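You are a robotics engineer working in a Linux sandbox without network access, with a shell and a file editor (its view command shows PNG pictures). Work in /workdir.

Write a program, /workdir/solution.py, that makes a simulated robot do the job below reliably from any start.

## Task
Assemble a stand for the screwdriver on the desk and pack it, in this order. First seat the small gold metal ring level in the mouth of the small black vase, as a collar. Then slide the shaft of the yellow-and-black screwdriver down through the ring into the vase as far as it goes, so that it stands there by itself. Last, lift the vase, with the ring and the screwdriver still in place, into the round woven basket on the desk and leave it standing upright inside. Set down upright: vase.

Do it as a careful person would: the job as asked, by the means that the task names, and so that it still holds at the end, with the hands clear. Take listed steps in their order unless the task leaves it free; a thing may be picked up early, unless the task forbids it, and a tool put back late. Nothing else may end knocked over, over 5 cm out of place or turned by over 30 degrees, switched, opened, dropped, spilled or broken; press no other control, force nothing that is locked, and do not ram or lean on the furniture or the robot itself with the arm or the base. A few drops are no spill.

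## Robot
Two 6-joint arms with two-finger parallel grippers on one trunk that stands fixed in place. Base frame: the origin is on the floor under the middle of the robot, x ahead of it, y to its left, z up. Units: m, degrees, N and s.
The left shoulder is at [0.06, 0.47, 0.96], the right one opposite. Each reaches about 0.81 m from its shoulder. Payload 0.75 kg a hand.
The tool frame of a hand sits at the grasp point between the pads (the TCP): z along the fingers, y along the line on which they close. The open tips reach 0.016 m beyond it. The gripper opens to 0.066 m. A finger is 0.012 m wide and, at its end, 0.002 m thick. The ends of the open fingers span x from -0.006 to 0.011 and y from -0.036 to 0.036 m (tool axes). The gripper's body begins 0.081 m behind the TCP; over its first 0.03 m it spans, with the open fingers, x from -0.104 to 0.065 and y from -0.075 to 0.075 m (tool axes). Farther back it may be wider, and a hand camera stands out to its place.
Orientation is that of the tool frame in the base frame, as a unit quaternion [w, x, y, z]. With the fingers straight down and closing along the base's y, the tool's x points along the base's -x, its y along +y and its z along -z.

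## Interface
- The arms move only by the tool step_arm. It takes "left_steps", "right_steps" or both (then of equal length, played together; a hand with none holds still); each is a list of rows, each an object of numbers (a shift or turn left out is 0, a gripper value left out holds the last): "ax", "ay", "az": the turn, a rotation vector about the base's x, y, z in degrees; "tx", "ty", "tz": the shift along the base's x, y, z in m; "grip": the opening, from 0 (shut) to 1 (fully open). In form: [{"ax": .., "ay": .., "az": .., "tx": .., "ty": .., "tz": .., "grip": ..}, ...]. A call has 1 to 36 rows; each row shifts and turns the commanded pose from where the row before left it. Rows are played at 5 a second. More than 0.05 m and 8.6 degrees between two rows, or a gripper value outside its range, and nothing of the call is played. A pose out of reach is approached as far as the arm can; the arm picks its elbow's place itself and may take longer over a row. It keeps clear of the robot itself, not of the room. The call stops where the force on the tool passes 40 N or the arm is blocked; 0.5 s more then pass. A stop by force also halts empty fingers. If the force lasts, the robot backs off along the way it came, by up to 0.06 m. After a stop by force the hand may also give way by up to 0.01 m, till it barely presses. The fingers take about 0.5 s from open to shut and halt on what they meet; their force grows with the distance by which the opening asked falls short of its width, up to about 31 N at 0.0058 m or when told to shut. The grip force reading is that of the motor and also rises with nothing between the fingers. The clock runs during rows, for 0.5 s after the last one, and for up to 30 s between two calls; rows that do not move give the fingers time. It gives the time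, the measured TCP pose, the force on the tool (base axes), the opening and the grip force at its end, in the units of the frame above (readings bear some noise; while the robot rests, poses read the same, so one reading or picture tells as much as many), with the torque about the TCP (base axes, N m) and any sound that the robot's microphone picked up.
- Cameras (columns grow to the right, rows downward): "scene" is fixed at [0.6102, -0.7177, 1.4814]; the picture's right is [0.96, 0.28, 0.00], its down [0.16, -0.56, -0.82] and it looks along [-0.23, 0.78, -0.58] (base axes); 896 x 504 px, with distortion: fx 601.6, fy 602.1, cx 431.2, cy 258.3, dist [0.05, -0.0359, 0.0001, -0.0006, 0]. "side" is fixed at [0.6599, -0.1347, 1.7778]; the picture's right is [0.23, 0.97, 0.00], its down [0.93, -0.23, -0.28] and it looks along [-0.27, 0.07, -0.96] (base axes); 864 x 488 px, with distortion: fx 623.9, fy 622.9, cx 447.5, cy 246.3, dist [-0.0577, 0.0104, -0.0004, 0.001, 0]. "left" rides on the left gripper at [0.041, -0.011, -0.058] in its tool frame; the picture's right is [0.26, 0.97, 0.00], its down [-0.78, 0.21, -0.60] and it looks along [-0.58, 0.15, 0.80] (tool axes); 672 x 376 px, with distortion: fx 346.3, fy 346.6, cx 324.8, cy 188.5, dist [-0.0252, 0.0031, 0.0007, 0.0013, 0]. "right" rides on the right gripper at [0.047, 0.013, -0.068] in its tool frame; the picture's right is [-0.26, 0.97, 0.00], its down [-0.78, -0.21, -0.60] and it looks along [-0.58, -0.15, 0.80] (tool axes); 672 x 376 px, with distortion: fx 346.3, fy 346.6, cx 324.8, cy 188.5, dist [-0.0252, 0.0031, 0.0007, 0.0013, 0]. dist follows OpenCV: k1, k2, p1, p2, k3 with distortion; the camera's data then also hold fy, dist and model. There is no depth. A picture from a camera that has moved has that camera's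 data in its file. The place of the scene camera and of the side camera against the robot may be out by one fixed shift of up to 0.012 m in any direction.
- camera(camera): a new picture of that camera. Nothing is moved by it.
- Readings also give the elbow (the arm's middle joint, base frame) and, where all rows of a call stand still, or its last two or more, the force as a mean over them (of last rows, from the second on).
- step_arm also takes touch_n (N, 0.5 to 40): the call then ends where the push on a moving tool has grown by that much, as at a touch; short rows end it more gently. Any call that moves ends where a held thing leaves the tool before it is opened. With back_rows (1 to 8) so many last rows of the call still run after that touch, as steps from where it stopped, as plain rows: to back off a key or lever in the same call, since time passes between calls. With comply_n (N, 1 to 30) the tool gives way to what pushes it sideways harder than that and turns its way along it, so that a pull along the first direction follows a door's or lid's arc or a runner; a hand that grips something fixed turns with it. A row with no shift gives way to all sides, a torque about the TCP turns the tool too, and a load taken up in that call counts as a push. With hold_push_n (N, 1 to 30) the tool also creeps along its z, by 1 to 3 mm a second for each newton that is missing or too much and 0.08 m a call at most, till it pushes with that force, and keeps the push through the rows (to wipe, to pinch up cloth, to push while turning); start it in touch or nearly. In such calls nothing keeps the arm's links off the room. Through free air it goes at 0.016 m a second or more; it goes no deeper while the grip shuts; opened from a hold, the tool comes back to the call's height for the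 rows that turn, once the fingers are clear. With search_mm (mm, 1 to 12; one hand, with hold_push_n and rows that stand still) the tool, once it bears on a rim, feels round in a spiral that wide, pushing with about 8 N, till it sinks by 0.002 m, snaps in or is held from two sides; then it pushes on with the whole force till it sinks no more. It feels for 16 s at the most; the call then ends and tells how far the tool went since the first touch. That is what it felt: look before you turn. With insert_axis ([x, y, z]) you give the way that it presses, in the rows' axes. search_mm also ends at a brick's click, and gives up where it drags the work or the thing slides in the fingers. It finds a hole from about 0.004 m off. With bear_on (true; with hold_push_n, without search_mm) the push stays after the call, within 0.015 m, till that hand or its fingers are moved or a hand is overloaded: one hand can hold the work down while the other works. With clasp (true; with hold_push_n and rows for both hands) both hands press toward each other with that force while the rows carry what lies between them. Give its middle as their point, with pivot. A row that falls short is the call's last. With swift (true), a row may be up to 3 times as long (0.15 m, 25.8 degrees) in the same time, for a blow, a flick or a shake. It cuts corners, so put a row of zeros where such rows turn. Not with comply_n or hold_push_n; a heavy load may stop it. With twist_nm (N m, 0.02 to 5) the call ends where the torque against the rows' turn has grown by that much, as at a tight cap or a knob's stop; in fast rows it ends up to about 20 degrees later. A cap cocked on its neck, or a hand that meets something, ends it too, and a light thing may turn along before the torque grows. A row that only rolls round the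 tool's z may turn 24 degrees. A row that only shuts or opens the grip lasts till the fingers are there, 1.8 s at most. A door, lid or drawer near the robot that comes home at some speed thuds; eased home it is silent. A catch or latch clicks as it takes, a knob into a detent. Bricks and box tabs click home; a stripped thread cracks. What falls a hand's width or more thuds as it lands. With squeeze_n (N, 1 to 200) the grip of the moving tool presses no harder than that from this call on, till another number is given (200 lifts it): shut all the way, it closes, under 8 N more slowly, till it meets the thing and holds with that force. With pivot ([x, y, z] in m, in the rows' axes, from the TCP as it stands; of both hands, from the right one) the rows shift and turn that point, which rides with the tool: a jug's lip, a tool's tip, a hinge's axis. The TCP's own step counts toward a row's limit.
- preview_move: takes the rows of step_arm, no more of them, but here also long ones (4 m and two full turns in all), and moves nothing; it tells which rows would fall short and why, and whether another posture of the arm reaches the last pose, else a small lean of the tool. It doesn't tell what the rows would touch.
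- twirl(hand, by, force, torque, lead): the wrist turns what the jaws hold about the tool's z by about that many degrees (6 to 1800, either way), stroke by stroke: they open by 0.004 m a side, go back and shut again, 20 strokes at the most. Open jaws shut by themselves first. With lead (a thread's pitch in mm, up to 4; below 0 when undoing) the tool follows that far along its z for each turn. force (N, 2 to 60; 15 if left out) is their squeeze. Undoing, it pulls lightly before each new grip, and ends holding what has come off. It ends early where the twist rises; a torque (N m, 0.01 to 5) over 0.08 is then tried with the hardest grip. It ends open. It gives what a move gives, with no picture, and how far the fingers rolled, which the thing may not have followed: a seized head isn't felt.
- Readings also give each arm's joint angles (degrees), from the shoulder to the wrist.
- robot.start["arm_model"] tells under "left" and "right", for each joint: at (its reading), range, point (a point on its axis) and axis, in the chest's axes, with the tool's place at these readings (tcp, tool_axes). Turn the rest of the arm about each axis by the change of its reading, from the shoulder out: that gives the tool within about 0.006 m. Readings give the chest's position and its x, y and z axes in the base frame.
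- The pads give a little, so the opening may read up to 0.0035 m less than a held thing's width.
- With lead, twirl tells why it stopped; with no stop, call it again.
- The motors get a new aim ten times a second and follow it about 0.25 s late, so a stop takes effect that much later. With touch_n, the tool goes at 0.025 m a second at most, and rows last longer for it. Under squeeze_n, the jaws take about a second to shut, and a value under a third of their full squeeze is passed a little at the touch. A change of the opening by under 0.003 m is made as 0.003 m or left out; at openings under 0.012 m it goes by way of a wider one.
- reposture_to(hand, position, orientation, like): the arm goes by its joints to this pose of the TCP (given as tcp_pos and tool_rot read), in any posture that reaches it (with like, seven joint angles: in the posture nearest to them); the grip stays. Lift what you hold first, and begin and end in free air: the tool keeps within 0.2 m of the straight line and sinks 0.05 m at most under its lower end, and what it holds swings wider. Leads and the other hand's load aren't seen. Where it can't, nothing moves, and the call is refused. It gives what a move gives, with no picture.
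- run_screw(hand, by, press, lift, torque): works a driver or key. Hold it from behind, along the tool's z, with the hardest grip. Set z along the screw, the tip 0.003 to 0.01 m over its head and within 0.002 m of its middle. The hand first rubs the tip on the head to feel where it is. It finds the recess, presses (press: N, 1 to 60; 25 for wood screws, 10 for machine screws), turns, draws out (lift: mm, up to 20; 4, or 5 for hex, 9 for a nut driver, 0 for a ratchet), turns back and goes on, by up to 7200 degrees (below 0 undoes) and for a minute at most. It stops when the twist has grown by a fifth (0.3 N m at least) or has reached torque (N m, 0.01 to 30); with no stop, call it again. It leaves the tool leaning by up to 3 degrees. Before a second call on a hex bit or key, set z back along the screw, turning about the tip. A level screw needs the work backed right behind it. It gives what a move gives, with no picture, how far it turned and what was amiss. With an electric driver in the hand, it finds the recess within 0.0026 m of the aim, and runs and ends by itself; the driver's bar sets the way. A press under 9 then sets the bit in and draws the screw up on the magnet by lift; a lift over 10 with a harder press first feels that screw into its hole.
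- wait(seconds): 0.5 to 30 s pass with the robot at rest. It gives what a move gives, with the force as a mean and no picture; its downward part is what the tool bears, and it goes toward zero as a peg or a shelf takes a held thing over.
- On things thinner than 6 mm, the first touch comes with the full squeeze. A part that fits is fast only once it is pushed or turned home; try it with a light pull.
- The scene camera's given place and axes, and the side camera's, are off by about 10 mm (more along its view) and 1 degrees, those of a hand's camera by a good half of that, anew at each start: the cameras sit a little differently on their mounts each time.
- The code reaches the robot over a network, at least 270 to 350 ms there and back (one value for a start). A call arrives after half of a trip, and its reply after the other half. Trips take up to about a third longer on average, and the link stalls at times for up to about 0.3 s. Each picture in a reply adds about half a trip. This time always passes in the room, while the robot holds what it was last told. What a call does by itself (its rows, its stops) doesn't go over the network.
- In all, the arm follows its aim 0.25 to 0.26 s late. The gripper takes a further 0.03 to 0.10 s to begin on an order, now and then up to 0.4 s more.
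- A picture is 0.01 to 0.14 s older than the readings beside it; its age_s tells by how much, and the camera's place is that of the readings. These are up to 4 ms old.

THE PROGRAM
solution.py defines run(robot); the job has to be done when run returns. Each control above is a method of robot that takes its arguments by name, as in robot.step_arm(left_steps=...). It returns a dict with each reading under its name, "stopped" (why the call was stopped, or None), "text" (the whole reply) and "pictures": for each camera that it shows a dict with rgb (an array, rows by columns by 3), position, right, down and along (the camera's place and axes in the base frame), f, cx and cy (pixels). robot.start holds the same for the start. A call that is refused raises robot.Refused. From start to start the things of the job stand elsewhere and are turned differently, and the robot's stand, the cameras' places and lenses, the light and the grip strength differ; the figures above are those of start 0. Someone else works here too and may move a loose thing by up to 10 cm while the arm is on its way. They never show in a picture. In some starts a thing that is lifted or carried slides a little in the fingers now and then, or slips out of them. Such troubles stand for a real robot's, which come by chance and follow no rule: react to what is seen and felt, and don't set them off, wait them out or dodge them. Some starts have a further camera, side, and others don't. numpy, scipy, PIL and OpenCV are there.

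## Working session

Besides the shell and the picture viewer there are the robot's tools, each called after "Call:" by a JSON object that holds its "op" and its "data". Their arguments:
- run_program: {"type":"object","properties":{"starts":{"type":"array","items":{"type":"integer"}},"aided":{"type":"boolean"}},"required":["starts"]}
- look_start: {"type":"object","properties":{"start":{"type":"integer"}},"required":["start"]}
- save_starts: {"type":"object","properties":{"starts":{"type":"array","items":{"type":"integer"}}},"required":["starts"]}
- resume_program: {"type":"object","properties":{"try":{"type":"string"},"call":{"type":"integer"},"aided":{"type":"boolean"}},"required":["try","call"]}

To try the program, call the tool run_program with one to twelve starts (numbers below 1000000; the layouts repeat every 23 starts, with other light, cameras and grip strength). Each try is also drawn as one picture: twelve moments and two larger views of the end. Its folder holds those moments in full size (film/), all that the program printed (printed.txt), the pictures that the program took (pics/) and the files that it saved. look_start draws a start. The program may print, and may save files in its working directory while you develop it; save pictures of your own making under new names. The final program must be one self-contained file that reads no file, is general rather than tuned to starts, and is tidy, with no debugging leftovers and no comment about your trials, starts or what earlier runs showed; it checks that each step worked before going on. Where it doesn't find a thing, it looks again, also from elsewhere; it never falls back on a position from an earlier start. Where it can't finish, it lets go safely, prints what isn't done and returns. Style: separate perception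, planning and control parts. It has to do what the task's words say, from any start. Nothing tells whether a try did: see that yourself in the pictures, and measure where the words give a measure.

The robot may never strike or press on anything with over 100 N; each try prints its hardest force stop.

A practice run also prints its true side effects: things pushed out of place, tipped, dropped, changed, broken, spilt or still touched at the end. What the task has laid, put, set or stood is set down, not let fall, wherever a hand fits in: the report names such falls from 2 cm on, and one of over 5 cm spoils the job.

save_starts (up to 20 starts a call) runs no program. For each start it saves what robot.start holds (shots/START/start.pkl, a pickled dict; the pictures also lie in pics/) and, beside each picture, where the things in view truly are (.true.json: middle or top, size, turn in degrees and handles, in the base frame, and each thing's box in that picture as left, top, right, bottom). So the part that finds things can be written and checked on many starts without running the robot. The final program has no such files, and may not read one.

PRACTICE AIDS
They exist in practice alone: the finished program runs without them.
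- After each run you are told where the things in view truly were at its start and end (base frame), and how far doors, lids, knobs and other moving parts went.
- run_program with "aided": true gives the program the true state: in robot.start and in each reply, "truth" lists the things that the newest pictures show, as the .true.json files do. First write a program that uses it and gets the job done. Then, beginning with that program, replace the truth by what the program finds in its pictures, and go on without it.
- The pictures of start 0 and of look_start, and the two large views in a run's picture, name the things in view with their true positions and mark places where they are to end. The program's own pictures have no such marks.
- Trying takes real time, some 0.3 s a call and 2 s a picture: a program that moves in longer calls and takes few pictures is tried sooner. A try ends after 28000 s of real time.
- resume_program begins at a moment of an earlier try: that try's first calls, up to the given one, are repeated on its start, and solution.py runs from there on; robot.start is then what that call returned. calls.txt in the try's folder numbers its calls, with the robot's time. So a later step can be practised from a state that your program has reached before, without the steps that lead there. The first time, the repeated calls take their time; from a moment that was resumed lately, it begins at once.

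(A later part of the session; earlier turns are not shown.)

```bash
cd /workdir && wc -l src/*.py && cat src/38_scene.py
```

```text
  291 src/10_geometry.py
  156 src/20_calibration.py
  278 src/30_perception.py
   47 src/35_clutter.py
  199 src/38_scene.py
  235 src/40_planning.py
  198 src/50_control.py
  323 src/60_job.py
 1727 total
LEAST_SCORE = {VASE: 0.13, BASKET: 0.14, RING: 0.25, DRIVER: 0.16}
RING_SEAT = 0.111  # the height of a seated ring's middle over the vase's foot
RING_RADIUS, RING_TUBE = 0.016, 0.005
DRIVER_SEAT = 0.014  # the height of the standing screwdriver's tip over the vase's foot
BASKET_FLOOR = 0.006

# Where each thing belongs, in the order of the job: in what, how high over its foot, how high over
# its own origin it pivots there, by how much it may lean, and how loosely it sits (shift and turn).
Seat = namedtuple("Seat", "home height pivot leans play sway")
SEATS = {RING: Seat(VASE, RING_SEAT, 0.0, (0.6, 1.2), (0.0015, 0.0015, 0.001), 0.15),
         DRIVER: Seat(VASE, DRIVER_SEAT, RING_SEAT - DRIVER_SEAT, (0.2,), (0.0015, 0.0015, 0.004), 0.05),
         VASE: Seat(BASKET, BASKET_FLOOR, 0.0, (), (0.007, 0.007, 0.001), 0.03)}


def centre_of(solid, pose):
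    return pose.p + pose.R @ solid.centre


def lean(pose):
    return angle_between(pose.R[:, 2], UP)


class Scene:
    """Where the things are, kept up to date from the cameras.

    Each thing rides on a carrier: the desk (None), another thing, or an arm.
    """

    def __init__(self, link, calibration):
        self.link, self.calibration = link, calibration
        self.carriers, self.places = {}, {}
        self.lost = set(GUESSES)
        self.handled = set()
        self.portraits = {}
        self.clutter = None

    # What is known

    def frame(self, carrier):
        if carrier is None:
            return Pose(np.zeros(3), np.eye(3))
        return self.pose(carrier) if isinstance(carrier, Solid) else carrier.pose

    def pose(self, solid):
        return compose(self.frame(self.carriers[solid]), self.places[solid])

    def note(self, solid, pose, carrier):
        self.carriers[solid], self.places[solid] = carrier, compose(inverse(self.frame(carrier)), pose)
        self.lost.discard(solid)
        if carrier is not None:
            self.handled.add(solid)

    def lose(self, solid):
        """Marks a thing as being somewhere else, likely on the desk below. What rides on it is expected to be with it."""
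        pose = self.pose(solid)
        self.note(solid, shifted(pose, (DESK_Z - pose.p[2]) * UP), None)
        self.lost.add(solid)

    def lose_all(self):
        """Doubts the places of all that lies loose on the desk."""
        self.lost.update(solid for solid, carrier in self.carriers.items() if carrier is None)

    def riders(self, carrier):
        """The things that ride on a carrier, directly or by way of others."""
        direct = [solid for solid, own in self.carriers.items() if own is carrier]
        return direct + [rider for solid in direct for rider in self.riders(solid)]

    def load(self, arm):
        """The thing in an arm's fingers, or None."""
        return next((solid for solid, carrier in self.carriers.items() if carrier is arm), None)

    def at_home(self, solid):
        return self.carriers.get(solid) is SEATS[solid].home

    def bodies(self, *without):
        """The things with their poses, the lost ones where they are likely to be."""
        return [(solid, self.pose(solid)) for solid in self.places if solid not in without]

    def screens(self, solid):
        """The other things whose places are known, and which may hide this one from a camera."""
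        return self.bodies(solid, *self.lost.union(*map(self.riders, self.lost)))

    # Looking

    def look(self, *cameras):
        """New views from these cameras, or else from all."""
        return [self.calibration.place(self.link.picture(name)) for name in cameras or self.calibration.slots]

    def fit(self, solid, pose, views, freedom, pivot=None):
        """Fits a thing in those views that show its place best."""
        near = [view for view in views if np.any(view.sees(solid.outline(pose, view.p).points))]
        near.sort(key=lambda view: view.pixel_size(centre_of(solid, pose)))
        return fit_outline(solid, pose, near[:6], freedom, pivot, self.screens(solid))

    def fit_on_desk(self, solid, pose, views):
        freedom = shifts(*np.diag([0.004, 0.004, 0.0005])) + (turns(0.05 * UP) if solid is DRIVER else [])
        return self.fit(solid, pose, views, freedom)

    def fit_at_home(self, solid, views):
        """The best match for a thing in the place where it belongs, at whatever lean."""
        seat = SEATS[solid]
        pivot = seat.pivot * UP
        place = self.pose(seat.home).p + seat.height * UP + pivot
        tilts = [np.eye(3)] + [turn(tilt * heading(yaw)) for tilt in seat.leans for yaw in np.arange(6) * np.pi / 3]
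        freedom = shifts(*np.diag(seat.play)) + turns([seat.sway, 0, 0], [0, seat.sway, 0])
        return max((self.fit(solid, Pose(place - R @ pivot, R), views, freedom, pivot) for R in tilts),
                   key=lambda match: match.score)

    def search(self, solid, views):
        """The best match for a thing anywhere on the desk, or None."""
        matches = [(merit * match.score, match) for merit, pose in GUESSES[solid](views)
                   for match in [self.fit_on_desk(solid, pose, views)]
                   if match.score > LEAST_SCORE[solid] and match.seen > 0.9]
        return max(matches, key=lambda pair: pair[0])[1] if matches else None

    def find(self, views):
        """Looks for the lost things on the desk and, once they have been handled, where they belong."""
        for solid in [solid for solid in GUESSES if solid in self.lost]:
            options = []
            if solid in self.handled:
                if SEATS[solid].home in self.lost:
                    continue
                options.append((self.fit_at_home(solid, views), SEATS[solid].home))
            options.append((self.search(solid, views), None))
            options = [(match, carrier) for match, carrier in options if match and match.score > LEAST_SCORE[solid]]
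            if options:
                match, carrier = max(options, key=lambda option: option[0].score)
                self.note(solid, match.pose, carrier)
                self.portraits[solid] = {view.name: Portrait(match.pose, view) for view in views}

    def confirm(self, solid, views):
        """Makes sure that a thing sits where it belongs, and notes how."""
        match = self.fit_at_home(solid, views)
        if match.score < LEAST_SCORE[solid]:
            self.lose(solid)
            raise Setback(f"the {solid.name} is not seen in the {SEATS[solid].home.name}")
        self.note(solid, match.pose, SEATS[solid].home)

    def follow_in_hand(self, solid, views):
        """Follows a held thing, which may have slid between the pads or pivoted on them."""
        arm, old = self.carriers[solid], self.pose(solid)
        x, y, z = arm.pose.R.T
        slack, pivot = 0.0015 if solid is RING else 0.004, inverse(self.places[solid]).p
        freedom = shifts(slack * x, 0.0005 * y, slack * z) + turns(0.08 * y) + (turns(0.015 * z) if solid is DRIVER else [])

        def fit(pose):
            return self.fit(solid, pose, views, freedom, pivot)

        match = fit(old)
        slides = [np.zeros(3)] + [3 * slack * side for side in (x, -x, z)]
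        turned = [turn(angle * y) @ old.R for angle in np.arange(-0.75, 0.8, 0.25)]
        others = [fit(Pose(arm.pose.p + slide - R @ pivot, R)) for slide in slides for R in turned]
        other = fit(max(others, key=lambda one: one.score).pose)
        if other.score > 1.12 * match.score and other.seen > 0.7 * match.seen:
            match = other
        if match.score > LEAST_SCORE[solid]:
            self.note(solid, match.pose, arm)

    def shows(self, solid, views):
        """Whether a thing is plainly seen where it is taken to be."""
        match = self.fit(solid, self.pose(solid), views, shifts(*np.diag([0.002, 0.002, 0.001])))
        return match.seen > 0.4 and match.score > 1.5 * LEAST_SCORE[solid]

    def familiarity(self, solid, pose, views):
        """How like its portraits a thing looks in views from the same places, or None if too little of it shows."""
        portraits = self.portraits[solid]
        results = np.array([(0.0, 0.0)] + [likeness(solid, pose, view, portraits[view.name], self.screens(solid))
                                           for view in views if view.name in portraits
                                           and np.linalg.norm(view.p - portraits[view.name].view.p) < 0.03])
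        return np.average(results[:, 0], weights=results[:, 1]) if results[:, 1].sum() > 0.4 else None

    def follow_on_desk(self, solid, views):
        """Follows a thing that lies loose on the desk. Raises a setback if it is no longer there."""
        old = self.pose(solid)
        match = self.fit_on_desk(solid, old, views)
        strength = match.score / LEAST_SCORE[solid] if match.seen > 0.5 else None
        alike = max(filter(None, (self.familiarity(solid, pose, views) for pose in (old, match.pose))), default=None)
        if alike is None:
            gone = strength is not None and strength < 1
        else:
            gone = alike < 0.35 and (strength or 0) < 2.2
        if gone and not any(self.shows(rider, views) for rider in self.riders(solid)):
            self.lose(solid)
            raise Setback(f"the {solid.name} is no longer where it was")
        if strength and strength > 1:
            self.note(solid, match.pose, None)
            for view in views:
                if np.mean(view.sees(solid.outline(match.pose, view.p).points)) > 0.7:
                    self.portraits[solid][view.name] = Portrait(match.pose, view)

    def follow(self, views):
        """Brings all that is held or lies loose up to date."""
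        for solid, carrier in list(self.carriers.items()):
            if solid in self.lost or isinstance(carrier, Solid):
                continue
            if carrier is None:
                self.follow_on_desk(solid, views)
            else:
                self.follow_in_hand(solid, views)
```

```bash
cd /workdir && cat src/60_job.py
```

```text
# ======================================================================================
# The job
# ======================================================================================

LEVEL, ASKEW = np.radians([6, 20])
STEPS = {RING: "seating the ring level in the vase's mouth", DRIVER: "standing the screwdriver in the vase",
         VASE: "standing the vase in the basket"}
MOST_SETBACKS, MOST_REPEATS = 16, 5


def required(way, purpose):
    if way is None:
        raise Setback(f"there is no way to {purpose}")
    return way


class Job:
    """Does the three steps in their order, and looks before and after each."""

    def __init__(self, robot):
        self.link = Link(robot)
        chains = {hand: Chain(robot.start, hand) for hand in HANDS}
        self.calibration = Calibration(chains, robot.start["pictures"])
        self.arms = {hand: Arm(self.link, hand, chains[hand]) for hand in HANDS}
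        self.scene = Scene(self.link, self.calibration)
        self.planner = Planner(self.arms, self.scene)
        self.retreat = None  # the working arm, the pose where it is clear again, and its free axis
        self.origin = None  # the pose from which the load was taken, and how it was held then
        self.presses, self.ring_is_level, self.checked = 0, False, False

    # Deciding what comes next

    def work(self):
        """Takes step after step. After a setback it draws back and goes on from how things then stand."""
        setbacks = []
        while len(setbacks) < MOST_SETBACKS and all(setbacks.count(one) < MOST_REPEATS for one in setbacks):
            try:
                self.recover()
                while not self.checked:
                    self.step()
                print("Done: the vase stands in the basket, with the ring and the screwdriver in place.")
                return
            except Setback as setback:
                print(f"Setback: {setback}.")
                setbacks.append(str(setback))
        self.give_up()

    def is_done(self, solid):
        return self.scene.at_home(solid) and (solid is not RING or self.ring_is_level)

    def holder(self):
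        return next((arm for arm in self.arms.values() if self.scene.load(arm)), None)

    def step(self):
        holder = self.holder()
        due = next((solid for solid in STEPS if not self.is_done(solid)), None)
        if self.scene.clutter is None:
            self.get_bearings()
        elif self.scene.lost:
            self.find()
        elif holder and self.scene.load(holder) is due:
            {RING: self.seat_ring, DRIVER: self.stand_driver, VASE: self.pack_vase}[due](holder)
        elif holder:
            self.put_back(holder)
        elif due is RING and self.scene.at_home(RING):
            self.level_ring()
        elif due:
            self.take(due)
        else:
            self.check_result()

    def recover(self):
        """Gets the working hand clear, and opens it if its load has slipped out."""
        holder = self.holder()
        if holder and holder.has_lost_load:
            self.let_go(holder, None, FULL_OPENING, 0.09)
        self.withdraw()

    def give_up(self):
        """Sets down what is held, clears the hands away as far as that works, and tells what is left to do."""
        for action in (self.recover, lambda: self.holder() and self.put_back(self.holder()), self.park_all):
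            try:
                action()
            except Setback as setback:
                print(f"Setback: {setback}.")
        for solid, step in STEPS.items():
            if not self.is_done(solid):
                print(f"Not done: {step}.")
        if all(map(self.is_done, STEPS)):
            print("Not done: the final check.")

    # Getting about

    def park(self, arm):
        goal = np.radians(PARK[arm.hand])
        if np.abs(arm.joints - goal).max() > 0.1:
            arm.follow(self.planner.route(arm, goal), None if self.scene.load(arm) else FULL_OPENING)

    def park_all(self, but=None):
        for arm in self.arms.values():
            if arm is not but and self.scene.load(arm) is not VASE:
                self.park(arm)

    def enter(self, way, opening=None):
        """Clears the other arm away and brings this one to the start of its way."""
        self.park_all(but=way.arm)
        start = shifted(way.goal, way.back)
        if self.scene.load(way.arm) is VASE:
            self.lift_vase(way.arm, start.p[2])
            way.arm.slide(start, pace=0.01, free_axis=UP)
        else:
            way.arm.follow(self.planner.route(way.arm, way.entry), opening)
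        self.retreat = (way.arm, start, way.free_axis)

    def lift_vase(self, arm, height):
        for pose in self.planner.lift_vase(arm, height):
            arm.slide(pose, pace=0.01, free_axis=UP)

    def withdraw(self):
        if self.retreat:
            (arm, pose, free_axis), self.retreat = self.retreat, None
            arm.slide(pose, free_axis=free_axis)

    # Looking

    def get_bearings(self):
        """Looks the desk over from many places with both hands, calibrates, and finds what is where."""
        views = []
        for hand in ("left", "right"):
            self.arms[hand].swing(np.radians(PARK[hand]))
        for hand in ("right", "left"):
            for angles in SURVEY[hand]:
                self.arms[hand].swing(np.radians(angles), pace=0.04)
                views += self.scene.look(hand)
            self.arms[hand].swing(np.radians(PARK[hand]), pace=0.04)
        latest = self.scene.look()
        views += [View(name, picture, self.link.robot.start) for name, picture in self.link.robot.start["pictures"].items()]
        matches = self.calibration.fit(views + latest)
        if min(matches[hand] for hand in HANDS) < 100:
            raise Setback("the pictures of the desk do not agree well enough")
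        self.scene.find(latest)
        self.scene.find(views + latest)
        self.scene.clutter = Clutter(views + latest, self.scene.bodies())

    def find(self):
        """Looks for what is lost from where the arms wait, and then with each empty hand from above the desk."""
        self.park_all()
        views = self.scene.look()
        self.scene.find(views)
        if self.scene.lost:
            self.scene.lose_all()
            self.scene.find(views)
        for arm in self.arms.values():
            if self.scene.lost and self.scene.carriers.get(VASE) in self.arms.values():
                self.put_back(self.holder())
                self.park_all()
            if self.scene.lost and not self.scene.load(arm):
                for angles in SURVEY[arm.hand]:
                    arm.follow(self.planner.route(arm, np.radians(angles + RAISED)))
                    views = self.scene.look(arm.hand) + views
                self.park(arm)
                self.scene.find(views)
        if self.scene.lost:
            raise Setback(" and ".join(sorted(f"the {solid.name}" for solid in self.scene.lost)) + " cannot be found")
        if self.scene.at_home(DRIVER):
            self.scene.confirm(DRIVER, views)

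    def watch(self):
        """Checks how the load is held and that nothing has been moved. Returns the views by camera."""
        views = self.scene.look()
        self.scene.follow(views)
        return {view.name: view for view in views}

    def check_result(self):
        self.park_all()
        views = self.scene.look()
        self.scene.follow(views)
        self.scene.confirm(VASE, views)
        self.scene.confirm(DRIVER, views)
        self.checked = True

    # Taking and letting go

    def take(self, solid):
        """Comes closer in stages with a look at each, grips the thing and lifts it."""
        plan = {RING: self.planner.take_ring, DRIVER: self.planner.take_driver, VASE: self.planner.take_vase}[solid]
        way = required(plan(), f"take the {solid.name}")
        arm, hold = way.arm, compose(inverse(self.scene.pose(solid)), way.goal)
        self.enter(way, GRIPS[solid].opened)
        self.watch()
        for share in (0.55, 0.25):
            arm.slide(shifted(compose(self.scene.pose(solid), hold), share * way.back), free_axis=way.free_axis)
            self.watch()
        pose = self.scene.pose(solid)
        self.origin = (pose, hold)
        goal = compose(pose, hold)
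        self.planner.failures.append(goal)  # until the grip has proved good
        arm.settle(goal, 0.0012 if solid is RING else 0.002, way.free_axis)
        if not arm.close(GRIPS[solid]):
            arm.open(GRIPS[solid].opened)
            self.scene.lose(solid)
            raise Setback(f"the fingers did not get a good grip on the {solid.name}")
        self.planner.failures.pop()
        aside = arm.pose.R[:, 1] * (arm.pose.R[:, 1] @ (arm.pose.p - goal.p))
        self.scene.note(solid, shifted(pose, aside), arm)
        if solid is VASE:
            self.retreat = None
            self.lift_vase(arm, arm.pose.p[2] + VASE_LIFT[2])
        else:
            self.retreat = (arm, shifted(arm.pose, way.back), None)
            self.withdraw()
        self.watch()

    def let_go(self, arm, home, opening, back):
        """Opens the fingers and draws them straight back. A load that is not left in a home has to be found again."""
        solid = self.scene.load(arm)
        if home:
            self.scene.note(solid, self.scene.pose(solid), home)
        else:
            self.scene.lose(solid)
        arm.open(opening)
        self.retreat = (arm, shifted(arm.pose, -back * arm.pose.R[:, 2]), UP if solid is VASE else None)
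        self.withdraw()

    def put_back(self, arm):
        """Sets the load down on the desk again, to be found and taken afresh."""
        solid = self.scene.load(arm)
        way = required(self.planner.put_back(arm, *self.origin), f"put the {solid.name} back")
        self.enter(way)
        arm.settle(shifted(way.goal, 0.008 * UP), 0.002, way.free_axis)
        arm.slide(shifted(way.goal, -0.001 * UP), pace=0.003, free_axis=way.free_axis)
        self.let_go(arm, None, GRIPS[solid].opened, 0.09)

    def bring(self, arm, plan):
        """Carries the load to the start of the way to its home. Without such a way it is put back."""
        solid = self.scene.load(arm)
        way = plan(arm, inverse(self.scene.places[solid]))
        if way is None:
            self.put_back(arm)
        self.enter(required(way, f"bring the {solid.name} to the {SEATS[solid].home.name} as it is held"))
        return way

    # The three steps

    def seat_ring(self, arm):
        way = self.bring(arm, self.planner.put_ring)

        def aim(offset):
            return self.planner.upright(arm, self.scene.pose(VASE).p + UP * (VASE.height + 0.003) + offset)

        for offset in (0.45 * way.back, 0.009 * UP):
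            self.watch()
            arm.settle(aim(offset), 0.002)
        own = [self.watch()[arm.hand]]
        self.scene.follow_in_hand(RING, own)
        mouth = self.scene.fit_on_desk(VASE, self.scene.pose(VASE), own)
        if mouth.score > 2 * LEAST_SCORE[VASE]:
            self.scene.note(VASE, mouth.pose, None)
        arm.settle(aim(0.003 * UP), 0.001)
        self.presses, self.ring_is_level = 0, False
        self.let_go(arm, VASE, 0.048, 0.05)
        self.scene.confirm(RING, self.scene.look())

    def level_ring(self):
        """Presses the ring home with both fingertips, one of them following its high side down."""
        ring = self.scene.pose(RING)
        tilt = lean(ring)
        across = np.arctan2(ring.R[1, 2], ring.R[0, 2]) + np.pi / 2
        yaws = across + np.arange(0, 2 * np.pi, np.pi if tilt > LEVEL else np.pi / 6)
        way = required(self.planner.press_ring(yaws), "press the ring home")
        arm, hold = way.arm, compose(inverse(self.scene.pose(VASE)), way.goal)
        self.enter(way, 2 * RING_RADIUS * np.cos(tilt) - 0.002)
        self.watch()

        def aim(height):
            return shifted(compose(self.scene.pose(VASE), hold), height * UP)

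        arm.settle(aim(RING_RADIUS * np.sin(tilt) + 0.005))
        for angle in np.arange(tilt - 0.25, 0.15, -0.25):
            arm.slide(aim(RING_RADIUS * np.sin(angle)), pace=0.002, opening=2 * RING_RADIUS * np.cos(angle) - 0.002)
        arm.slide(aim(-0.005), pace=0.002, opening=2 * RING_RADIUS - 0.003)
        self.withdraw()
        self.presses += 1
        self.scene.confirm(RING, self.scene.look())
        if lean(self.scene.pose(RING)) > LEVEL * (1 + self.presses) / 2:
            raise Setback("the ring is not level yet")
        self.ring_is_level = True

    def stand_driver(self, arm):
        self.bring(arm, self.planner.put_driver)
        ring = self.scene.fit_at_home(RING, list(self.watch().values()))
        if ring.score < LEAST_SCORE[RING] or lean(ring.pose) > ASKEW:
            self.ring_is_level = False
            self.scene.lose(RING)
            raise Setback("the ring no longer sits level in the vase")

        def aim(height):
            return self.planner.upright(arm, self.scene.pose(VASE).p + UP * height)

        for height in (RING_SEAT + 0.02, RING_SEAT - 0.015, DRIVER_SEAT + 0.02):
            arm.settle(aim(height), 0.002)
            self.watch()
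        arm.slide(aim(DRIVER_SEAT - 0.002), pace=0.004)
        self.let_go(arm, VASE, 0.06, 0.07)
        self.scene.confirm(DRIVER, self.scene.look())

    def pack_vase(self, arm):
        way = self.bring(arm, self.planner.put_vase)
        spot = compose(way.goal, self.scene.places[VASE]).p - self.scene.pose(BASKET).p

        def aim(height):
            return self.planner.upright(arm, self.scene.pose(BASKET).p + spot + UP * height)

        self.watch()
        arm.slide(aim(0.02), pace=0.015, free_axis=UP)
        self.watch()
        arm.settle(aim(0.008), 0.002, UP)
        arm.slide(aim(-0.003), pace=0.003, free_axis=UP)
        self.let_go(arm, BASKET, FULL_OPENING, 0.09)


def run(robot):
    Job(robot).work()
```

```bash
cd /workdir && cat src/10_geometry.py src/30_perception.py
```

```text
"""Builds a screwdriver stand from a vase and a ring, and packs it into a basket.

The parts, in order: geometry, calibration, perception, planning, control, and the job itself.
Lengths are in metres and angles in radians, unless a name says otherwise.
"""
from collections import namedtuple
from functools import cached_property
from itertools import combinations, product

import cv2
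import numpy as np
from scipy import ndimage
from scipy.optimize import least_squares
from scipy.spatial.transform import Rotation

# ======================================================================================
# Geometry
# ======================================================================================

HANDS = ("left", "right")
DESK_Z = 0.80
UP = np.array([0.0, 0.0, 1.0])
JOINTS = [0, 1, 3, 4, 5, 6]  # the entries of a seven-joint reading that really turn

Pose = namedtuple("Pose", "p R")

# The corners of the near and the far finger as the hand's camera sees them, in the tool frame;
# y is counted outward from the finger's pad.
FINGER_OUTLINES = np.array([[[14.6, 10.2, -9.4], [9.9, -0.3, 14.2], [0.1, -0.6, 13.3], [-14.6, 3.5, -29.4]],
                            [[14.3, 9.7, -9.6], [8.9, -0.5, 15.8], [-0.8, -1.0, 14.7], [-14.4, 1.9, -29.3]]]) / 1000
# Spheres (x, y, z, radius) that wrap a finger, with y counted as above, and the body of the hand.
FINGER_SPHERES = np.array([[4, 1.5, 12, 4], [2.5, 4, 2, 7], [-3, 8, -10, 7], [5, 8, -10, 7], [-7, 11, -22, 8.5],
                           [7, 11, -22, 8.5], [-11, 15.5, -36, 11], [11, 15.5, -36, 11], [-16, 17, -52, 11],
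                           [0, 17, -52, 11], [16, 17, -52, 11], [-9, 17, -68, 12], [9, 17, -68, 12]]) / 1000
HAND_SPHERES = np.array([[0, y, -88, 20] for y in (-57, -28, 0, 28, 57)]
                        + [[x, side * y, z, r] for side in (-1, 1)
                           for x, y, z, r in ((49, 11, -80, 15), (-87, 16, -108, 20), (-66, 12, -116, 18))]
                        + [[-32, 0, -100, 18], [-30, 0, -120, 20], [0, 0, -115, 25], [0, 0, -145, 36], [0, 0, -175, 33]]) / 1000
FINGER_COUNT = 2 * len(FINGER_SPHERES)
PAD_MIDDLE = 0.003  # the middle of a fingertip along the tool's x
TIP_LENGTH = 0.016  # how far the fingertips reach beyond the TCP
FULL_OPENING = 0.066


class Setback(Exception):
    """A step did not work out, but may be tried again."""


def unit(v):
    v = np.asarray(v, float)
    return v / np.maximum(np.linalg.norm(v, axis=-1, keepdims=True), 1e-12)


def turn(vector):
    """The rotation matrix of a rotation vector."""
    return cv2.Rodrigues(np.asarray(vector, float))[0]


def turn_vector(matrix):
    return Rotation.from_matrix(matrix).as_rotvec()


def angle_between(a, b):
    return float(np.arccos(np.clip(unit(a) @ unit(b), -1, 1)))


def heading(yaw):
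    return np.array([np.cos(yaw), np.sin(yaw), 0.0])


def frame_about(axis):
    """A rotation matrix whose third column is the axis."""
    z = unit(axis)
    x = unit(np.cross([0.0, 1.0, 0.0] if abs(z[1]) < 0.9 else UP, z))
    return np.column_stack([x, np.cross(z, x), z])


def tool_axes(yaw, tilt, roll=0.0):
    """Fingers down, leant toward the heading by tilt, then rocked about that heading by roll."""
    return turn(UP * yaw) @ turn([roll, 0, 0]) @ turn([0, -tilt, 0]) @ np.diag([-1.0, 1.0, -1.0])


def compose(outer, inner):
    """The pose of something that is given in the frame of another pose."""
    return Pose(outer.p + outer.R @ inner.p, outer.R @ inner.R)


def inverse(pose):
    return Pose(-pose.R.T @ pose.p, pose.R.T)


def shifted(pose, shift):
    return Pose(pose.p + shift, pose.R)


def between(start, goal, share):
    return Pose(start.p + share * (goal.p - start.p), turn(share * turn_vector(goal.R @ start.R.T)) @ start.R)


def apart(one, other):
    """The distance and the angle between two poses."""
    return np.linalg.norm(one.p - other.p), np.linalg.norm(turn_vector(one.R @ other.R.T))


def eased(count):
    """Shares of a way, from its first step to its end, with shorter steps at both ends."""
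    if count < 3:
        return np.arange(1, count + 1) / count
    steps = np.r_[0.5, np.ones(count - 1), 0.5]
    return np.cumsum(steps) / steps.sum()


def reading_pose(reading, hand):
    w, x, y, z = reading[hand + "_tool_rot"]
    return Pose(np.array(reading[hand + "_tcp_pos"], float), Rotation.from_quat([x, y, z, w]).as_matrix())


def reading_joints(reading, hand):
    return np.radians(np.array(reading[hand + "_joint angles"], float)[JOINTS])


def finger_corners(hand, opening):
    """The corners of both fingers' outlines in the tool frame."""
    corners = FINGER_OUTLINES.copy()
    corners[..., 1] = (corners[..., 1] + opening / 2) * np.array([[1], [-1]]) * (1 if hand == "right" else -1)
    return corners


class Chain:
    """The kinematics of one arm, with the zero errors of its joints once they are calibrated."""

    def __init__(self, start, hand):
        model = start["arm_model"][hand]
        chest = np.array(start["chest position"], float)
        self.home = np.radians(np.array(model["at"])[JOINTS])
        self.limits = np.radians(np.array(model["range"])[JOINTS])
        self.points = np.array(model["point"])[JOINTS] + chest
        self.axes = unit(np.array(model["axis"])[JOINTS])
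        self.tool = Pose(np.array(model["tcp"]) + chest,
                         Rotation.from_matrix(np.array(model["tool_axes"]).T).as_matrix())
        self.shoulder = self.points[1]
        self.zero_error = np.zeros(6)

    def links(self, q):
        """The tool's pose, and a point on each joint's axis and that axis, for joint angles q."""
        R, t, points, axes = np.eye(3), np.zeros(3), [], []
        for point, axis, angle in zip(self.points, self.axes, q - self.home):
            points.append(R @ point + t)
            axes.append(R @ axis)
            R = R @ turn(axis * angle)
            t = points[-1] - R @ point
        return Pose(R @ self.tool.p + t, R @ self.tool.R), np.array(points), np.array(axes)

    def pose(self, q):
        return self.links(q)[0]

    def true_pose(self, q):
        """Where the tool really is when the joints read q."""
        return self.pose(q + self.zero_error)

    def spheres(self, q, opening):
        """Centres and radii of spheres that wrap the fingers, the hand and the arm, in that order."""
        tool, points, _ = self.links(q + self.zero_error)
        finger = FINGER_SPHERES + [0, opening / 2, 0, 0]
        hand = np.vstack([finger, finger * [1, -1, 1, 1], HAND_SPHERES])
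        arm = np.vstack([np.linspace(points[4], points[2], 9), np.linspace(points[2], points[1], 7)])
        return np.vstack([tool.p + hand[:, :3] @ tool.R.T, arm]), np.r_[hand[:, 3], [0.034] * 9, [0.05] * 7]

    def correction(self, q, zero_error=None):
        """The rigid motion (R, t) that takes what is read at joint angles q to what is true."""
        read = self.pose(q)
        true = self.pose(q + (self.zero_error if zero_error is None else zero_error))
        R = true.R @ read.R.T
        return R, true.p - R @ read.p

    def allows(self, q):
        return bool(np.all(q > self.limits[:, 0] + 0.05) and np.all(q < self.limits[:, 1] - 0.05))

    def postures(self, goal):
        """The joint readings, one for each way that the wrist can bend, that put the tool at a true pose."""
        wrist = goal.p + goal.R @ self.tool.R.T @ (self.points[4] - self.tool.p)
        lengths = np.linalg.norm(self.points[[2, 4]] - self.points[[1, 2]], axis=1)
        if np.linalg.norm(wrist - self.shoulder) > lengths.sum() - 0.002:
            return []
        q = np.r_[self.home[:3], 0.0, 0.0, 0.0]
        for _ in range(20):
            pose, points, axes = self.links(q)
            if np.linalg.norm(wrist - points[4]) < 1e-4:
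                break
            step = np.linalg.lstsq(np.cross(axes[:3], points[4] - points[:3]).T, wrist - points[4], rcond=None)[0]
            q[:3] += np.clip(step, -0.4, 0.4)
        else:
            return []
        frame = np.column_stack([axes[3], axes[4], np.cross(axes[3], axes[4])])
        M = frame.T @ goal.R @ pose.R.T @ frame
        found = [np.r_[q[:3], np.arctan2(s * M[1, 0], -s * M[2, 0]), s * np.arccos(np.clip(M[0, 0], -1, 1)),
                       np.arctan2(s * M[0, 1], s * M[0, 2])] - self.zero_error for s in (1, -1)]
        return [q for q in found if self.allows(q)]

    def solve(self, goal, seed, free_axis=None):
        """Joint readings near the seed that put the tool at a true pose, or None.

        With free_axis the tool may end turned about that axis, and the forearm keeps its roll.
        """
        q = np.array(seed, float)
        keep = np.eye(3) if free_axis is None else frame_about(free_axis)[:, :2].T
        moving = [0, 1, 2, 3, 4, 5] if free_axis is None else [0, 1, 2, 4, 5]
        for _ in range(40):
            pose, points, axes = self.links(q + self.zero_error)
            if free_axis is None:
                twist = turn_vector(goal.R @ pose.R.T)
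            else:
                twist = np.cross(pose.R @ goal.R.T @ free_axis, free_axis)
            miss = np.r_[goal.p - pose.p, 0.2 * keep @ twist]
            if np.abs(miss).max() < 2e-5:
                return q if self.allows(q) else None
            jacobian = np.vstack([np.cross(axes, pose.p - points).T, 0.2 * keep @ axes.T])[:, moving]
            step = np.linalg.solve(jacobian.T @ jacobian + 2e-6 * np.eye(len(moving)), jacobian.T @ miss)
            q[moving] += step * min(1.0, 0.4 / max(np.abs(step).max(), 1e-9))
        return None


class View:
    """One picture together with the best known place of its camera."""

    def __init__(self, name, picture, reading):
        self.name = name
        self.rgb = np.asarray(picture["rgb"])
        self.height, self.width = self.rgb.shape[:2]
        self.K = np.array([[picture["f"], 0, picture["cx"]],
                           [0, picture.get("fy", picture["f"]), picture["cy"]], [0, 0, 1.0]])
        self.dist = np.array(picture.get("dist", np.zeros(5)), float)
        axes = np.column_stack([picture["right"], picture["down"], picture["along"]])
        self.given = Pose(np.array(picture["position"], float), Rotation.from_matrix(axes).as_matrix())
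        self.p, self.R = self.given
        self.joints = {hand: reading_joints(reading, hand) for hand in HANDS}
        self.openings = {hand: reading[hand + "_gripper_width"] for hand in HANDS}
        self.tool = reading_pose(reading, name) if name in HANDS else None
        self.depth = np.full((self.height, self.width), 9.0, np.float32)  # how far the robot leaves the view free

    @cached_property
    def colours(self):
        """The logarithms of red, green and blue, and a measure of yellowness that shadows change little."""
        logs = np.log(cv2.GaussianBlur(self.rgb.astype(np.float32), (0, 0), 0.8) + 12)
        return np.dstack([logs, logs @ np.float32([-0.8, 1.8, -1.0])])

    def sees(self, points):
        """Which of the points lie in the picture and are not hidden by the robot."""
        uv = np.rint(self.project(points)).astype(int)
        inside = np.all((uv >= 2) & (uv < [self.width - 2, self.height - 2]), axis=-1)
        uv[~inside] = 0
        return inside & ((points - self.p) @ self.R[:, 2] < self.depth[uv[..., 1], uv[..., 0]])

    def pixels(self, local):
        """The pixels of points that are given in the camera's own axes."""
        depth = np.maximum(local[..., 2], 1e-3)
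        x, y = local[..., 0] / depth, local[..., 1] / depth
        r2 = np.minimum(x * x + y * y, 1.6)
        k1, k2, p1, p2, k3 = self.dist
        radial = 1 + r2 * (k1 + r2 * (k2 + r2 * k3))
        u = x * radial + 2 * p1 * x * y + p2 * (r2 + 2 * x * x)
        v = y * radial + p1 * (r2 + 2 * y * y) + 2 * p2 * x * y
        uv = np.stack([self.K[0, 0] * u + self.K[0, 2], self.K[1, 1] * v + self.K[1, 2]], -1)
        return np.where(local[..., 2:] > 1e-3, np.clip(uv, -2e4, 2e4), -2e4)

    def project(self, points):
        return self.pixels((np.asarray(points, float) - self.p) @ self.R)

    def local_rays(self, uv):
        flat = cv2.undistortPoints(np.asarray(uv, float).reshape(-1, 1, 2), self.K, self.dist).reshape(-1, 2)
        return np.column_stack([flat, np.ones(len(flat))])

    def pixel_size(self, point):
        """The width that one pixel covers at a point."""
        return float(np.linalg.norm(point - self.p)) / self.K[0, 0]


def sample(image, uv, outside=0.0):
    """Bilinear look-up of an image at an array of pixel places."""
    shape = uv.shape[:-1]
    flat = uv.reshape(-1, 2).astype(np.float32)
    count = len(flat)
    grid = np.resize(flat, (count // 1024 + 1, 1024, 2))
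    values = cv2.remap(image, grid, None, cv2.INTER_LINEAR, borderValue=(outside,) * 4)
    return values.reshape(-1, *image.shape[2:])[:count].reshape(*shape, *image.shape[2:])


def desk_grid(cell, z=DESK_Z, x_range=(0.2, 0.85), y_range=(-0.6, 0.45)):
    """A regular grid of points over the working area, indexed [x, y]."""
    x, y = np.meshgrid(np.arange(*x_range, cell), np.arange(*y_range, cell), indexing="ij")
    return np.stack([x, y, np.full_like(x, z)], -1)
# ======================================================================================
# Perception: the outlines of the four things, and where they fit the pictures
# ======================================================================================

Outline = namedtuple("Outline", "points across lengths yellow")
Match = namedtuple("Match", "pose score seen")  # seen: how many whole outlines the views show together
Portrait = namedtuple("Portrait", "pose view")


class Solid:
    """A body of revolution about its own z.

    The profile lists (radius, height) in mm, counterclockwise round the material. Its stretches
    that are named in yellow have that colour, and its corners named in lines show as edges.
    """

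    def __init__(self, name, profile, yellow=(), lines=(), step=0.004, sectors=40):
        self.name = name
        self.corners = np.array(profile, float) / 1000
        counts = (np.linalg.norm(np.diff(self.corners, axis=0), axis=1) / step).astype(int) + 1
        stretch = np.repeat(np.arange(len(counts)), counts)
        shares = np.concatenate([np.arange(n) / n for n in counts])
        self.starts = self.corners[stretch] + shares[:, None] * np.diff(self.corners, axis=0)[stretch]
        self.runs = np.diff(np.vstack([self.starts, self.corners[-1]]), axis=0)
        self.normals = unit(self.runs[:, ::-1] * [1, -1])
        self.yellow = np.isin(stretch, yellow)
        self.lines = np.isin(stretch, lines) & (shares == 0)
        self.azimuths = np.linspace(0, 2 * np.pi, sectors, endpoint=False)
        self.radius, self.height = self.corners.max(0)
        self.base = self.corners[:, 1].min()
        self.centre = UP * (self.base + self.height) / 2
        self.size = np.hypot(2 * self.radius, self.height - self.base)
        self.material = np.zeros((500, 200), np.uint8)  # [height, radius] in half millimetres
        cv2.fillPoly(self.material, [np.rint((self.corners - [0, self.base]) * 2000 + [0, 1]).astype(np.int32)], 1)

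    def distance(self, pose, points):
        """How far each of the points lies from the body's surface."""
        local = (points - pose.p) @ pose.R
        flat = np.column_stack([np.hypot(local[:, 0], local[:, 1]), local[:, 2]])[:, None] - self.corners[:-1]
        sides = np.diff(self.corners, axis=0)
        shares = np.clip(np.sum(flat * sides, axis=2) / np.sum(sides ** 2, axis=1), 0, 1)
        return np.linalg.norm(flat - shares[..., None] * sides, axis=2).min(1)

    def spheres(self, pose):
        """Centres and radii of spheres along the axis, each as wide as the body is near it."""
        heights = np.linspace(self.base, self.height, int((self.height - self.base) / 0.012) + 2)
        near = np.abs(self.starts[:, 1] - heights[:, None]) < 0.008
        return pose.p + heights[:, None] * pose.R[:, 2], np.max(near * self.starts[:, 0], axis=1)

    def hides(self, pose, points, camera, margin=0.0):
        """Which of the points the body hides from a camera at that place."""
        points, camera = (points - pose.p) @ pose.R, (camera - pose.p) @ pose.R
        rays = unit(camera - points)
        nearest = np.sum((self.centre - points) * rays, axis=1, keepdims=True)
        along = nearest + np.arange(-self.size / 2, self.size / 2, 0.0015)
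        spots = points[:, None] + along[..., None] * rays[:, None]
        rows = np.clip((spots[..., 2] - self.base) * 2000 + 1.5, 0, 499).astype(int)
        columns = np.clip(np.hypot(spots[..., 0], spots[..., 1]) * 2000 + 0.5, 0, 199).astype(int)
        return np.any((self.material[rows, columns] > 0) & (along > margin), axis=1)

    def outline(self, pose, camera):
        """Points on the edges that a camera sees, each with the direction across its edge."""
        def spun(flat, azimuth):
            return np.stack([flat[:, 0] * np.cos(azimuth), flat[:, 0] * np.sin(azimuth), flat[:, 1]], -1)

        eye = (camera - pose.p) @ pose.R
        bearing, distance = np.arctan2(eye[1], eye[0]), np.hypot(eye[0], eye[1])
        middles = self.starts + self.runs / 2
        level = np.sum(self.normals * (middles - [0, eye[2]]), axis=1)
        slope = self.normals[:, 0] * distance

        flanks = np.tile(np.flatnonzero(np.abs(level) < np.abs(slope)), 2)
        sides = bearing + np.arccos(level[flanks] / slope[flanks]) * np.repeat([-1, 1], len(flanks) // 2)
        facing = slope[:, None] * np.cos(self.azimuths - bearing) > level[:, None]
        before, yellow_before = np.roll(facing, 1, axis=0), np.roll(self.yellow, 1)
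        stripe = facing & before & (self.lines | (self.yellow != yellow_before))[:, None]
        node, sector = np.nonzero((stripe | (facing != before)) & (self.starts[:, :1] > 0))
        turned, stripe = self.azimuths[sector], stripe[node, sector]
        outward = unit(self.normals[node] + self.normals[node - 1])
        away = np.where(stripe[:, None], self.runs[node] * np.where(self.yellow[node], -1, 1)[:, None], outward)
        shown = np.where(facing[node, sector], self.yellow[node], yellow_before[node])
        arcs = np.column_stack([self.starts[node, 0] * self.azimuths[1], np.zeros(len(node))])

        points = np.vstack([spun(middles[flanks], sides), spun(self.starts[node], turned)])
        normals = np.vstack([spun(self.normals[flanks], sides), spun(outward, turned)])
        runs = np.vstack([spun(self.runs[flanks], sides), spun(arcs, turned + np.pi / 2)])
        away = np.vstack([normals[:len(flanks)], spun(away, turned)])
        yellow = np.r_[self.yellow[flanks], np.where(stripe, self.yellow[node] != yellow_before[node], shown)]
        across = np.cross(runs, unit(eye - points))
        across *= np.sign(np.sum(across * away, axis=1, keepdims=True))
        free = ~self.hides(pose, pose.p + (points + 0.0007 * normals) @ pose.R.T, camera, 0.002)
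        return Outline(pose.p + points[free] @ pose.R.T, unit(across[free]) @ pose.R.T,
                       np.linalg.norm(across[free], axis=1), yellow[free])


RING = Solid("ring", [(15.5 + 4 * np.cos(a), 4 * np.sin(a)) for a in np.linspace(0, 2 * np.pi, 13)],
             yellow=range(12), sectors=30)
VASE = Solid("vase", [(0, 0), (25, 0), (40, 38.5), (19.8, 90.5), (24.6, 110), (22.5, 110), (17, 90.5), (36, 38.5), (22, 6), (0, 6)],
             lines=[4])
DRIVER = Solid("screwdriver", [(0, 0), (1, 0), (2.7, 9), (2.7, 95.5), (7, 95.5), (11.7, 99), (13.7, 105), (12.8, 126), (16, 145),
                (16.3, 179), (17.2, 189), (14.5, 197), (7, 201.5), (0, 202.5)],
               yellow=[3, 4, 5, 6, 9, 10, 11, 12], sectors=24)
BASKET = Solid("basket", [(0, 0), (55, 0), (63, 22), (67.5, 45), (72.5, 65), (72.5, 70), (67, 70), (67, 64), (63, 45), (58, 24),
                (49, 5), (0, 5)], lines=[6, 10], step=0.008, sectors=64)


def edge_strengths(view, outline, offsets):
    """For each outline point and each offset across it, how much of an edge the picture shows (0 to 1)."""
    spacing = offsets[1] - offsets[0]
    rays = unit(outline.points - view.p)
    along = np.cross(outline.across, rays) * outline.lengths[:, None]
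    spots = outline.points[:, None] + offsets[:, None] * outline.across[:, None]
    colours = np.mean([sample(view.colours, view.project(spots + k * along[:, None])) for k in (-0.33, 0, 0.33)], 0)
    blur = max(0.0004, 0.8 * view.pixel_size(outline.points[0]), 0.7 * spacing) / spacing
    slopes = 3 * blur * ndimage.gaussian_filter1d(colours, blur, axis=1, order=1)
    plain = np.linalg.norm(slopes[..., :3], axis=-1) / 0.35
    strength = np.where(outline.yellow[:, None], np.maximum(-slopes[..., 3], 0) / 0.2, plain) ** 2
    return strength / (1 + strength) * view.sees(spots)


def fit_outline(solid, pose, views, freedom, pivot=None, others=()):
    """Moves a body till its outline lies on the edges in the views.

    Each row of freedom is a motion that may be needed, at its likely size: a turn about the
    pivot (a point in the body's own frame) and a shift. Others are (solid, pose) that may hide it.
    """
    freedom = np.array(freedom, float)
    pivot = solid.centre if pivot is None else pivot
    start, chance = pose, np.random.default_rng(0)
    amounts, score, seen = np.zeros(len(freedom)), 0.0, 0.0
    reach = np.linalg.norm(freedom * ([solid.size / 3] * 3 + [1] * 3), axis=1).max()
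    for scope in (1.0, 0.4, 0.15, 0.0):
        span = max(3 * scope * reach, 0.005)
        offsets = np.linspace(-span, span, 41)
        strengths, levers, weights, seen = [], [], [], 0.0
        for view in views:
            whole = solid.outline(pose, view.p)
            shown = view.sees(whole.points)
            for other, place in others:
                shown &= ~other.hides(place, whole.points, view.p)
            if shown.sum() >= 8:
                part = Outline(*(field[shown] for field in whole))
                arms = part.points - pose.p - pose.R @ pivot
                strengths.append(edge_strengths(view, part, offsets))
                levers.append(np.hstack([np.cross(arms, part.across), part.across]) @ freedom.T)
                weights.append(part.lengths / (0.0005 + view.pixel_size(pose.p)))
                seen += part.lengths.sum() / whole.lengths.sum()
        if not strengths:
            return Match(pose, 0.0, 0.0)
        strengths, levers, weights = np.vstack(strengths), np.vstack(levers), np.concatenate(weights)
        weights /= weights.sum()

        tries = scope * chance.normal(size=(600, len(freedom))) * chance.uniform(0, 1.6, (600, 1))
        places = np.clip(np.rint(tries @ levers.T / (offsets[1] - offsets[0])) + 20, 0, 40).astype(int)
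        merit = strengths[np.arange(len(weights)), places] @ weights - 0.004 * np.sum((amounts + tries) ** 2, axis=1)
        step = tries[merit.argmax()]
        for _ in range(6):
            pull = strengths ** 2 * np.exp(-0.5 * ((offsets - (levers @ step)[:, None]) / (span / 8)) ** 2)
            trust = 60 * weights * pull.sum(1) / (pull.sum(1) + 0.5) / (span / 8) ** 2
            wanted = pull @ offsets / (pull.sum(1) + 1e-9)
            step = np.linalg.solve(levers.T * trust @ levers + np.eye(len(step)), levers.T @ (trust * wanted) - amounts)
        amounts = amounts + step
        motion = amounts @ freedom
        R = turn(motion[:3]) @ start.R
        pose = Pose(start.p + (start.R - R) @ pivot + motion[3:], R)
        on_edge = np.abs(offsets - (levers @ step)[:, None]) < 0.0008
        score = weights @ ((strengths * on_edge).max(1) - np.median(strengths, axis=1))
    return Match(pose, float(score), seen)


def likeness(solid, pose, view, portrait, others):
    """How alike a body's edges look in a view and in an earlier portrait, and what share of them both show."""
    outline = solid.outline(pose, view.p)
    spots = outline.points[:, None] + 1.2 * view.pixel_size(pose.p) * np.arange(-3, 4)[:, None] * outline.across[:, None]
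    shift = portrait.pose.p - pose.p
    shown = view.sees(outline.points) & portrait.view.sees(outline.points + shift)
    for other, place in others:
        shown &= ~other.hides(place, outline.points, view.p)
    if shown.sum() < 8:
        return 0.0, 0.0
    now = np.diff(sample(view.colours, view.project(spots[shown])), axis=1)
    then = np.diff(sample(portrait.view.colours, portrait.view.project(spots[shown] + shift)), axis=1)
    both, power, former = (np.sum(pair, axis=(1, 2)) for pair in (now * then, now ** 2, then ** 2))
    weights = outline.lengths[shown] * former / (former + 0.02) + 1e-9
    return (np.average(both / np.sqrt((power + 0.002) * (former + 0.002)), weights=weights),
            outline.lengths[shown].sum() / outline.lengths.sum())


def shifts(*vectors):
    return [np.r_[0, 0, 0, vector] for vector in vectors]


def turns(*vectors):
    return [np.r_[vector, 0, 0, 0] for vector in vectors]


CELL = 0.002


def overhead(views, z):
    """Brightness and yellowness over the level plane at height z, averaged over the views."""
    grid = desk_grid(CELL, z)
    total, count = np.zeros(grid.shape[:2] + (2,), np.float32), np.zeros(grid.shape[:2] + (1,), np.float32)
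    for view in views:
        shown = view.sees(grid)
        if shown.sum() > 500:
            colours = sample(view.colours, view.project(grid))[..., [1, 3]]
            total[shown] += colours[shown] - np.median(colours[shown], axis=0)
            count[shown] += 1
    return grid, total / (count + 0.3)


def band_mean(image, inner, outer):
    """The mean of an overhead image between two radii round each cell."""
    steps = CELL * np.arange(-int(outer / CELL), int(outer / CELL) + 1)
    distance = np.hypot(*np.meshgrid(steps, steps))
    kernel = ((distance >= inner) & (distance <= outer)).astype(np.float32)
    return cv2.filter2D(image, -1, kernel / kernel.sum())


def peaks(merit, count):
    """The cells of the highest local maxima within the hands' reach."""
    x, y, _ = np.moveaxis(desk_grid(CELL), -1, 0)
    in_reach = (x > 0.23) & (x < 0.74) & (np.abs(y) < 0.36)
    tops = np.argwhere((merit == ndimage.maximum_filter(merit, 15)) & (merit > 0) & in_reach)
    return [tuple(top) for top in tops[np.argsort(-merit[tuple(tops.T)])[:count]]]


def standing(point, z=DESK_Z):
    return Pose(np.array([point[0], point[1], z]), np.eye(3))


def lying_driver(tip, yaw):
    """The screwdriver at rest on the desk, pointing along a heading."""
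    return Pose(np.array([tip[0], tip[1], DESK_Z + 0.006]), frame_about(0.055 * UP - heading(yaw)))


def ring_guesses(views):
    grid, image = overhead(views, DESK_Z + 0.005)
    yellow = image[..., 1]
    merit = band_mean(yellow, 0.013, 0.019) - np.maximum(band_mean(yellow, 0, 0.008), band_mean(yellow, 0.024, 0.032))
    return [(merit[cell], standing(grid[cell], DESK_Z - RING.base)) for cell in peaks(merit, 3)]


def vase_guesses(views):
    """The mouth shows as a dark spot, or as a yellow one once the ring or the handle is in it."""
    grid, image = overhead(views, DESK_Z + VASE.height - 0.004)
    dark = band_mean(image[..., 0], 0.024, 0.034) - band_mean(image[..., 0], 0, 0.015)
    yellow = band_mean(image[..., 1], 0.01, 0.02) - band_mean(image[..., 1], 0.026, 0.036)
    return [(merit[cell], standing(grid[cell])) for merit in (dark, yellow) for cell in peaks(merit, 4)]


def basket_guesses(views):
    grid, image = overhead(views, DESK_Z + BASKET.height)
    pale = image[..., 1] + 0.2 * image[..., 0]
    merit = band_mean(pale, 0.05, 0.072) - band_mean(pale, 0.078, 0.095)
    return [(merit[cell], standing(grid[cell])) for cell in peaks(merit, 3)]


def driver_guesses(views):
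    """The handle shows as two yellow spots with a dull stretch between them."""
    grid, image = overhead(views, DESK_Z + 0.02)
    spots = band_mean(image[..., 1], 0, 0.009)
    yaws = np.radians(np.arange(0, 180, 7.5))

    def at(along, aside, yaw):
        return np.roll(spots, np.rint(-(turn(UP * yaw) @ [along, aside, 0])[:2] / CELL).astype(int), (0, 1))

    merits = np.array([np.minimum(at(0.04, 0, yaw), at(-0.04, 0, yaw))
                       - np.maximum(spots, (at(0, 0.03, yaw) + at(0, -0.03, yaw)) / 2) for yaw in yaws])
    best, found = merits.max(0), []
    for cell in peaks(best, 3):
        for yaw in yaws[merits[(slice(None),) + cell].argmax()] + np.array([0, np.pi]):
            found.append((best[cell], lying_driver(grid[cell] + 0.151 * heading(yaw), yaw)))
    return found


GUESSES = {BASKET: basket_guesses, VASE: vase_guesses, RING: ring_guesses, DRIVER: driver_guesses}
```

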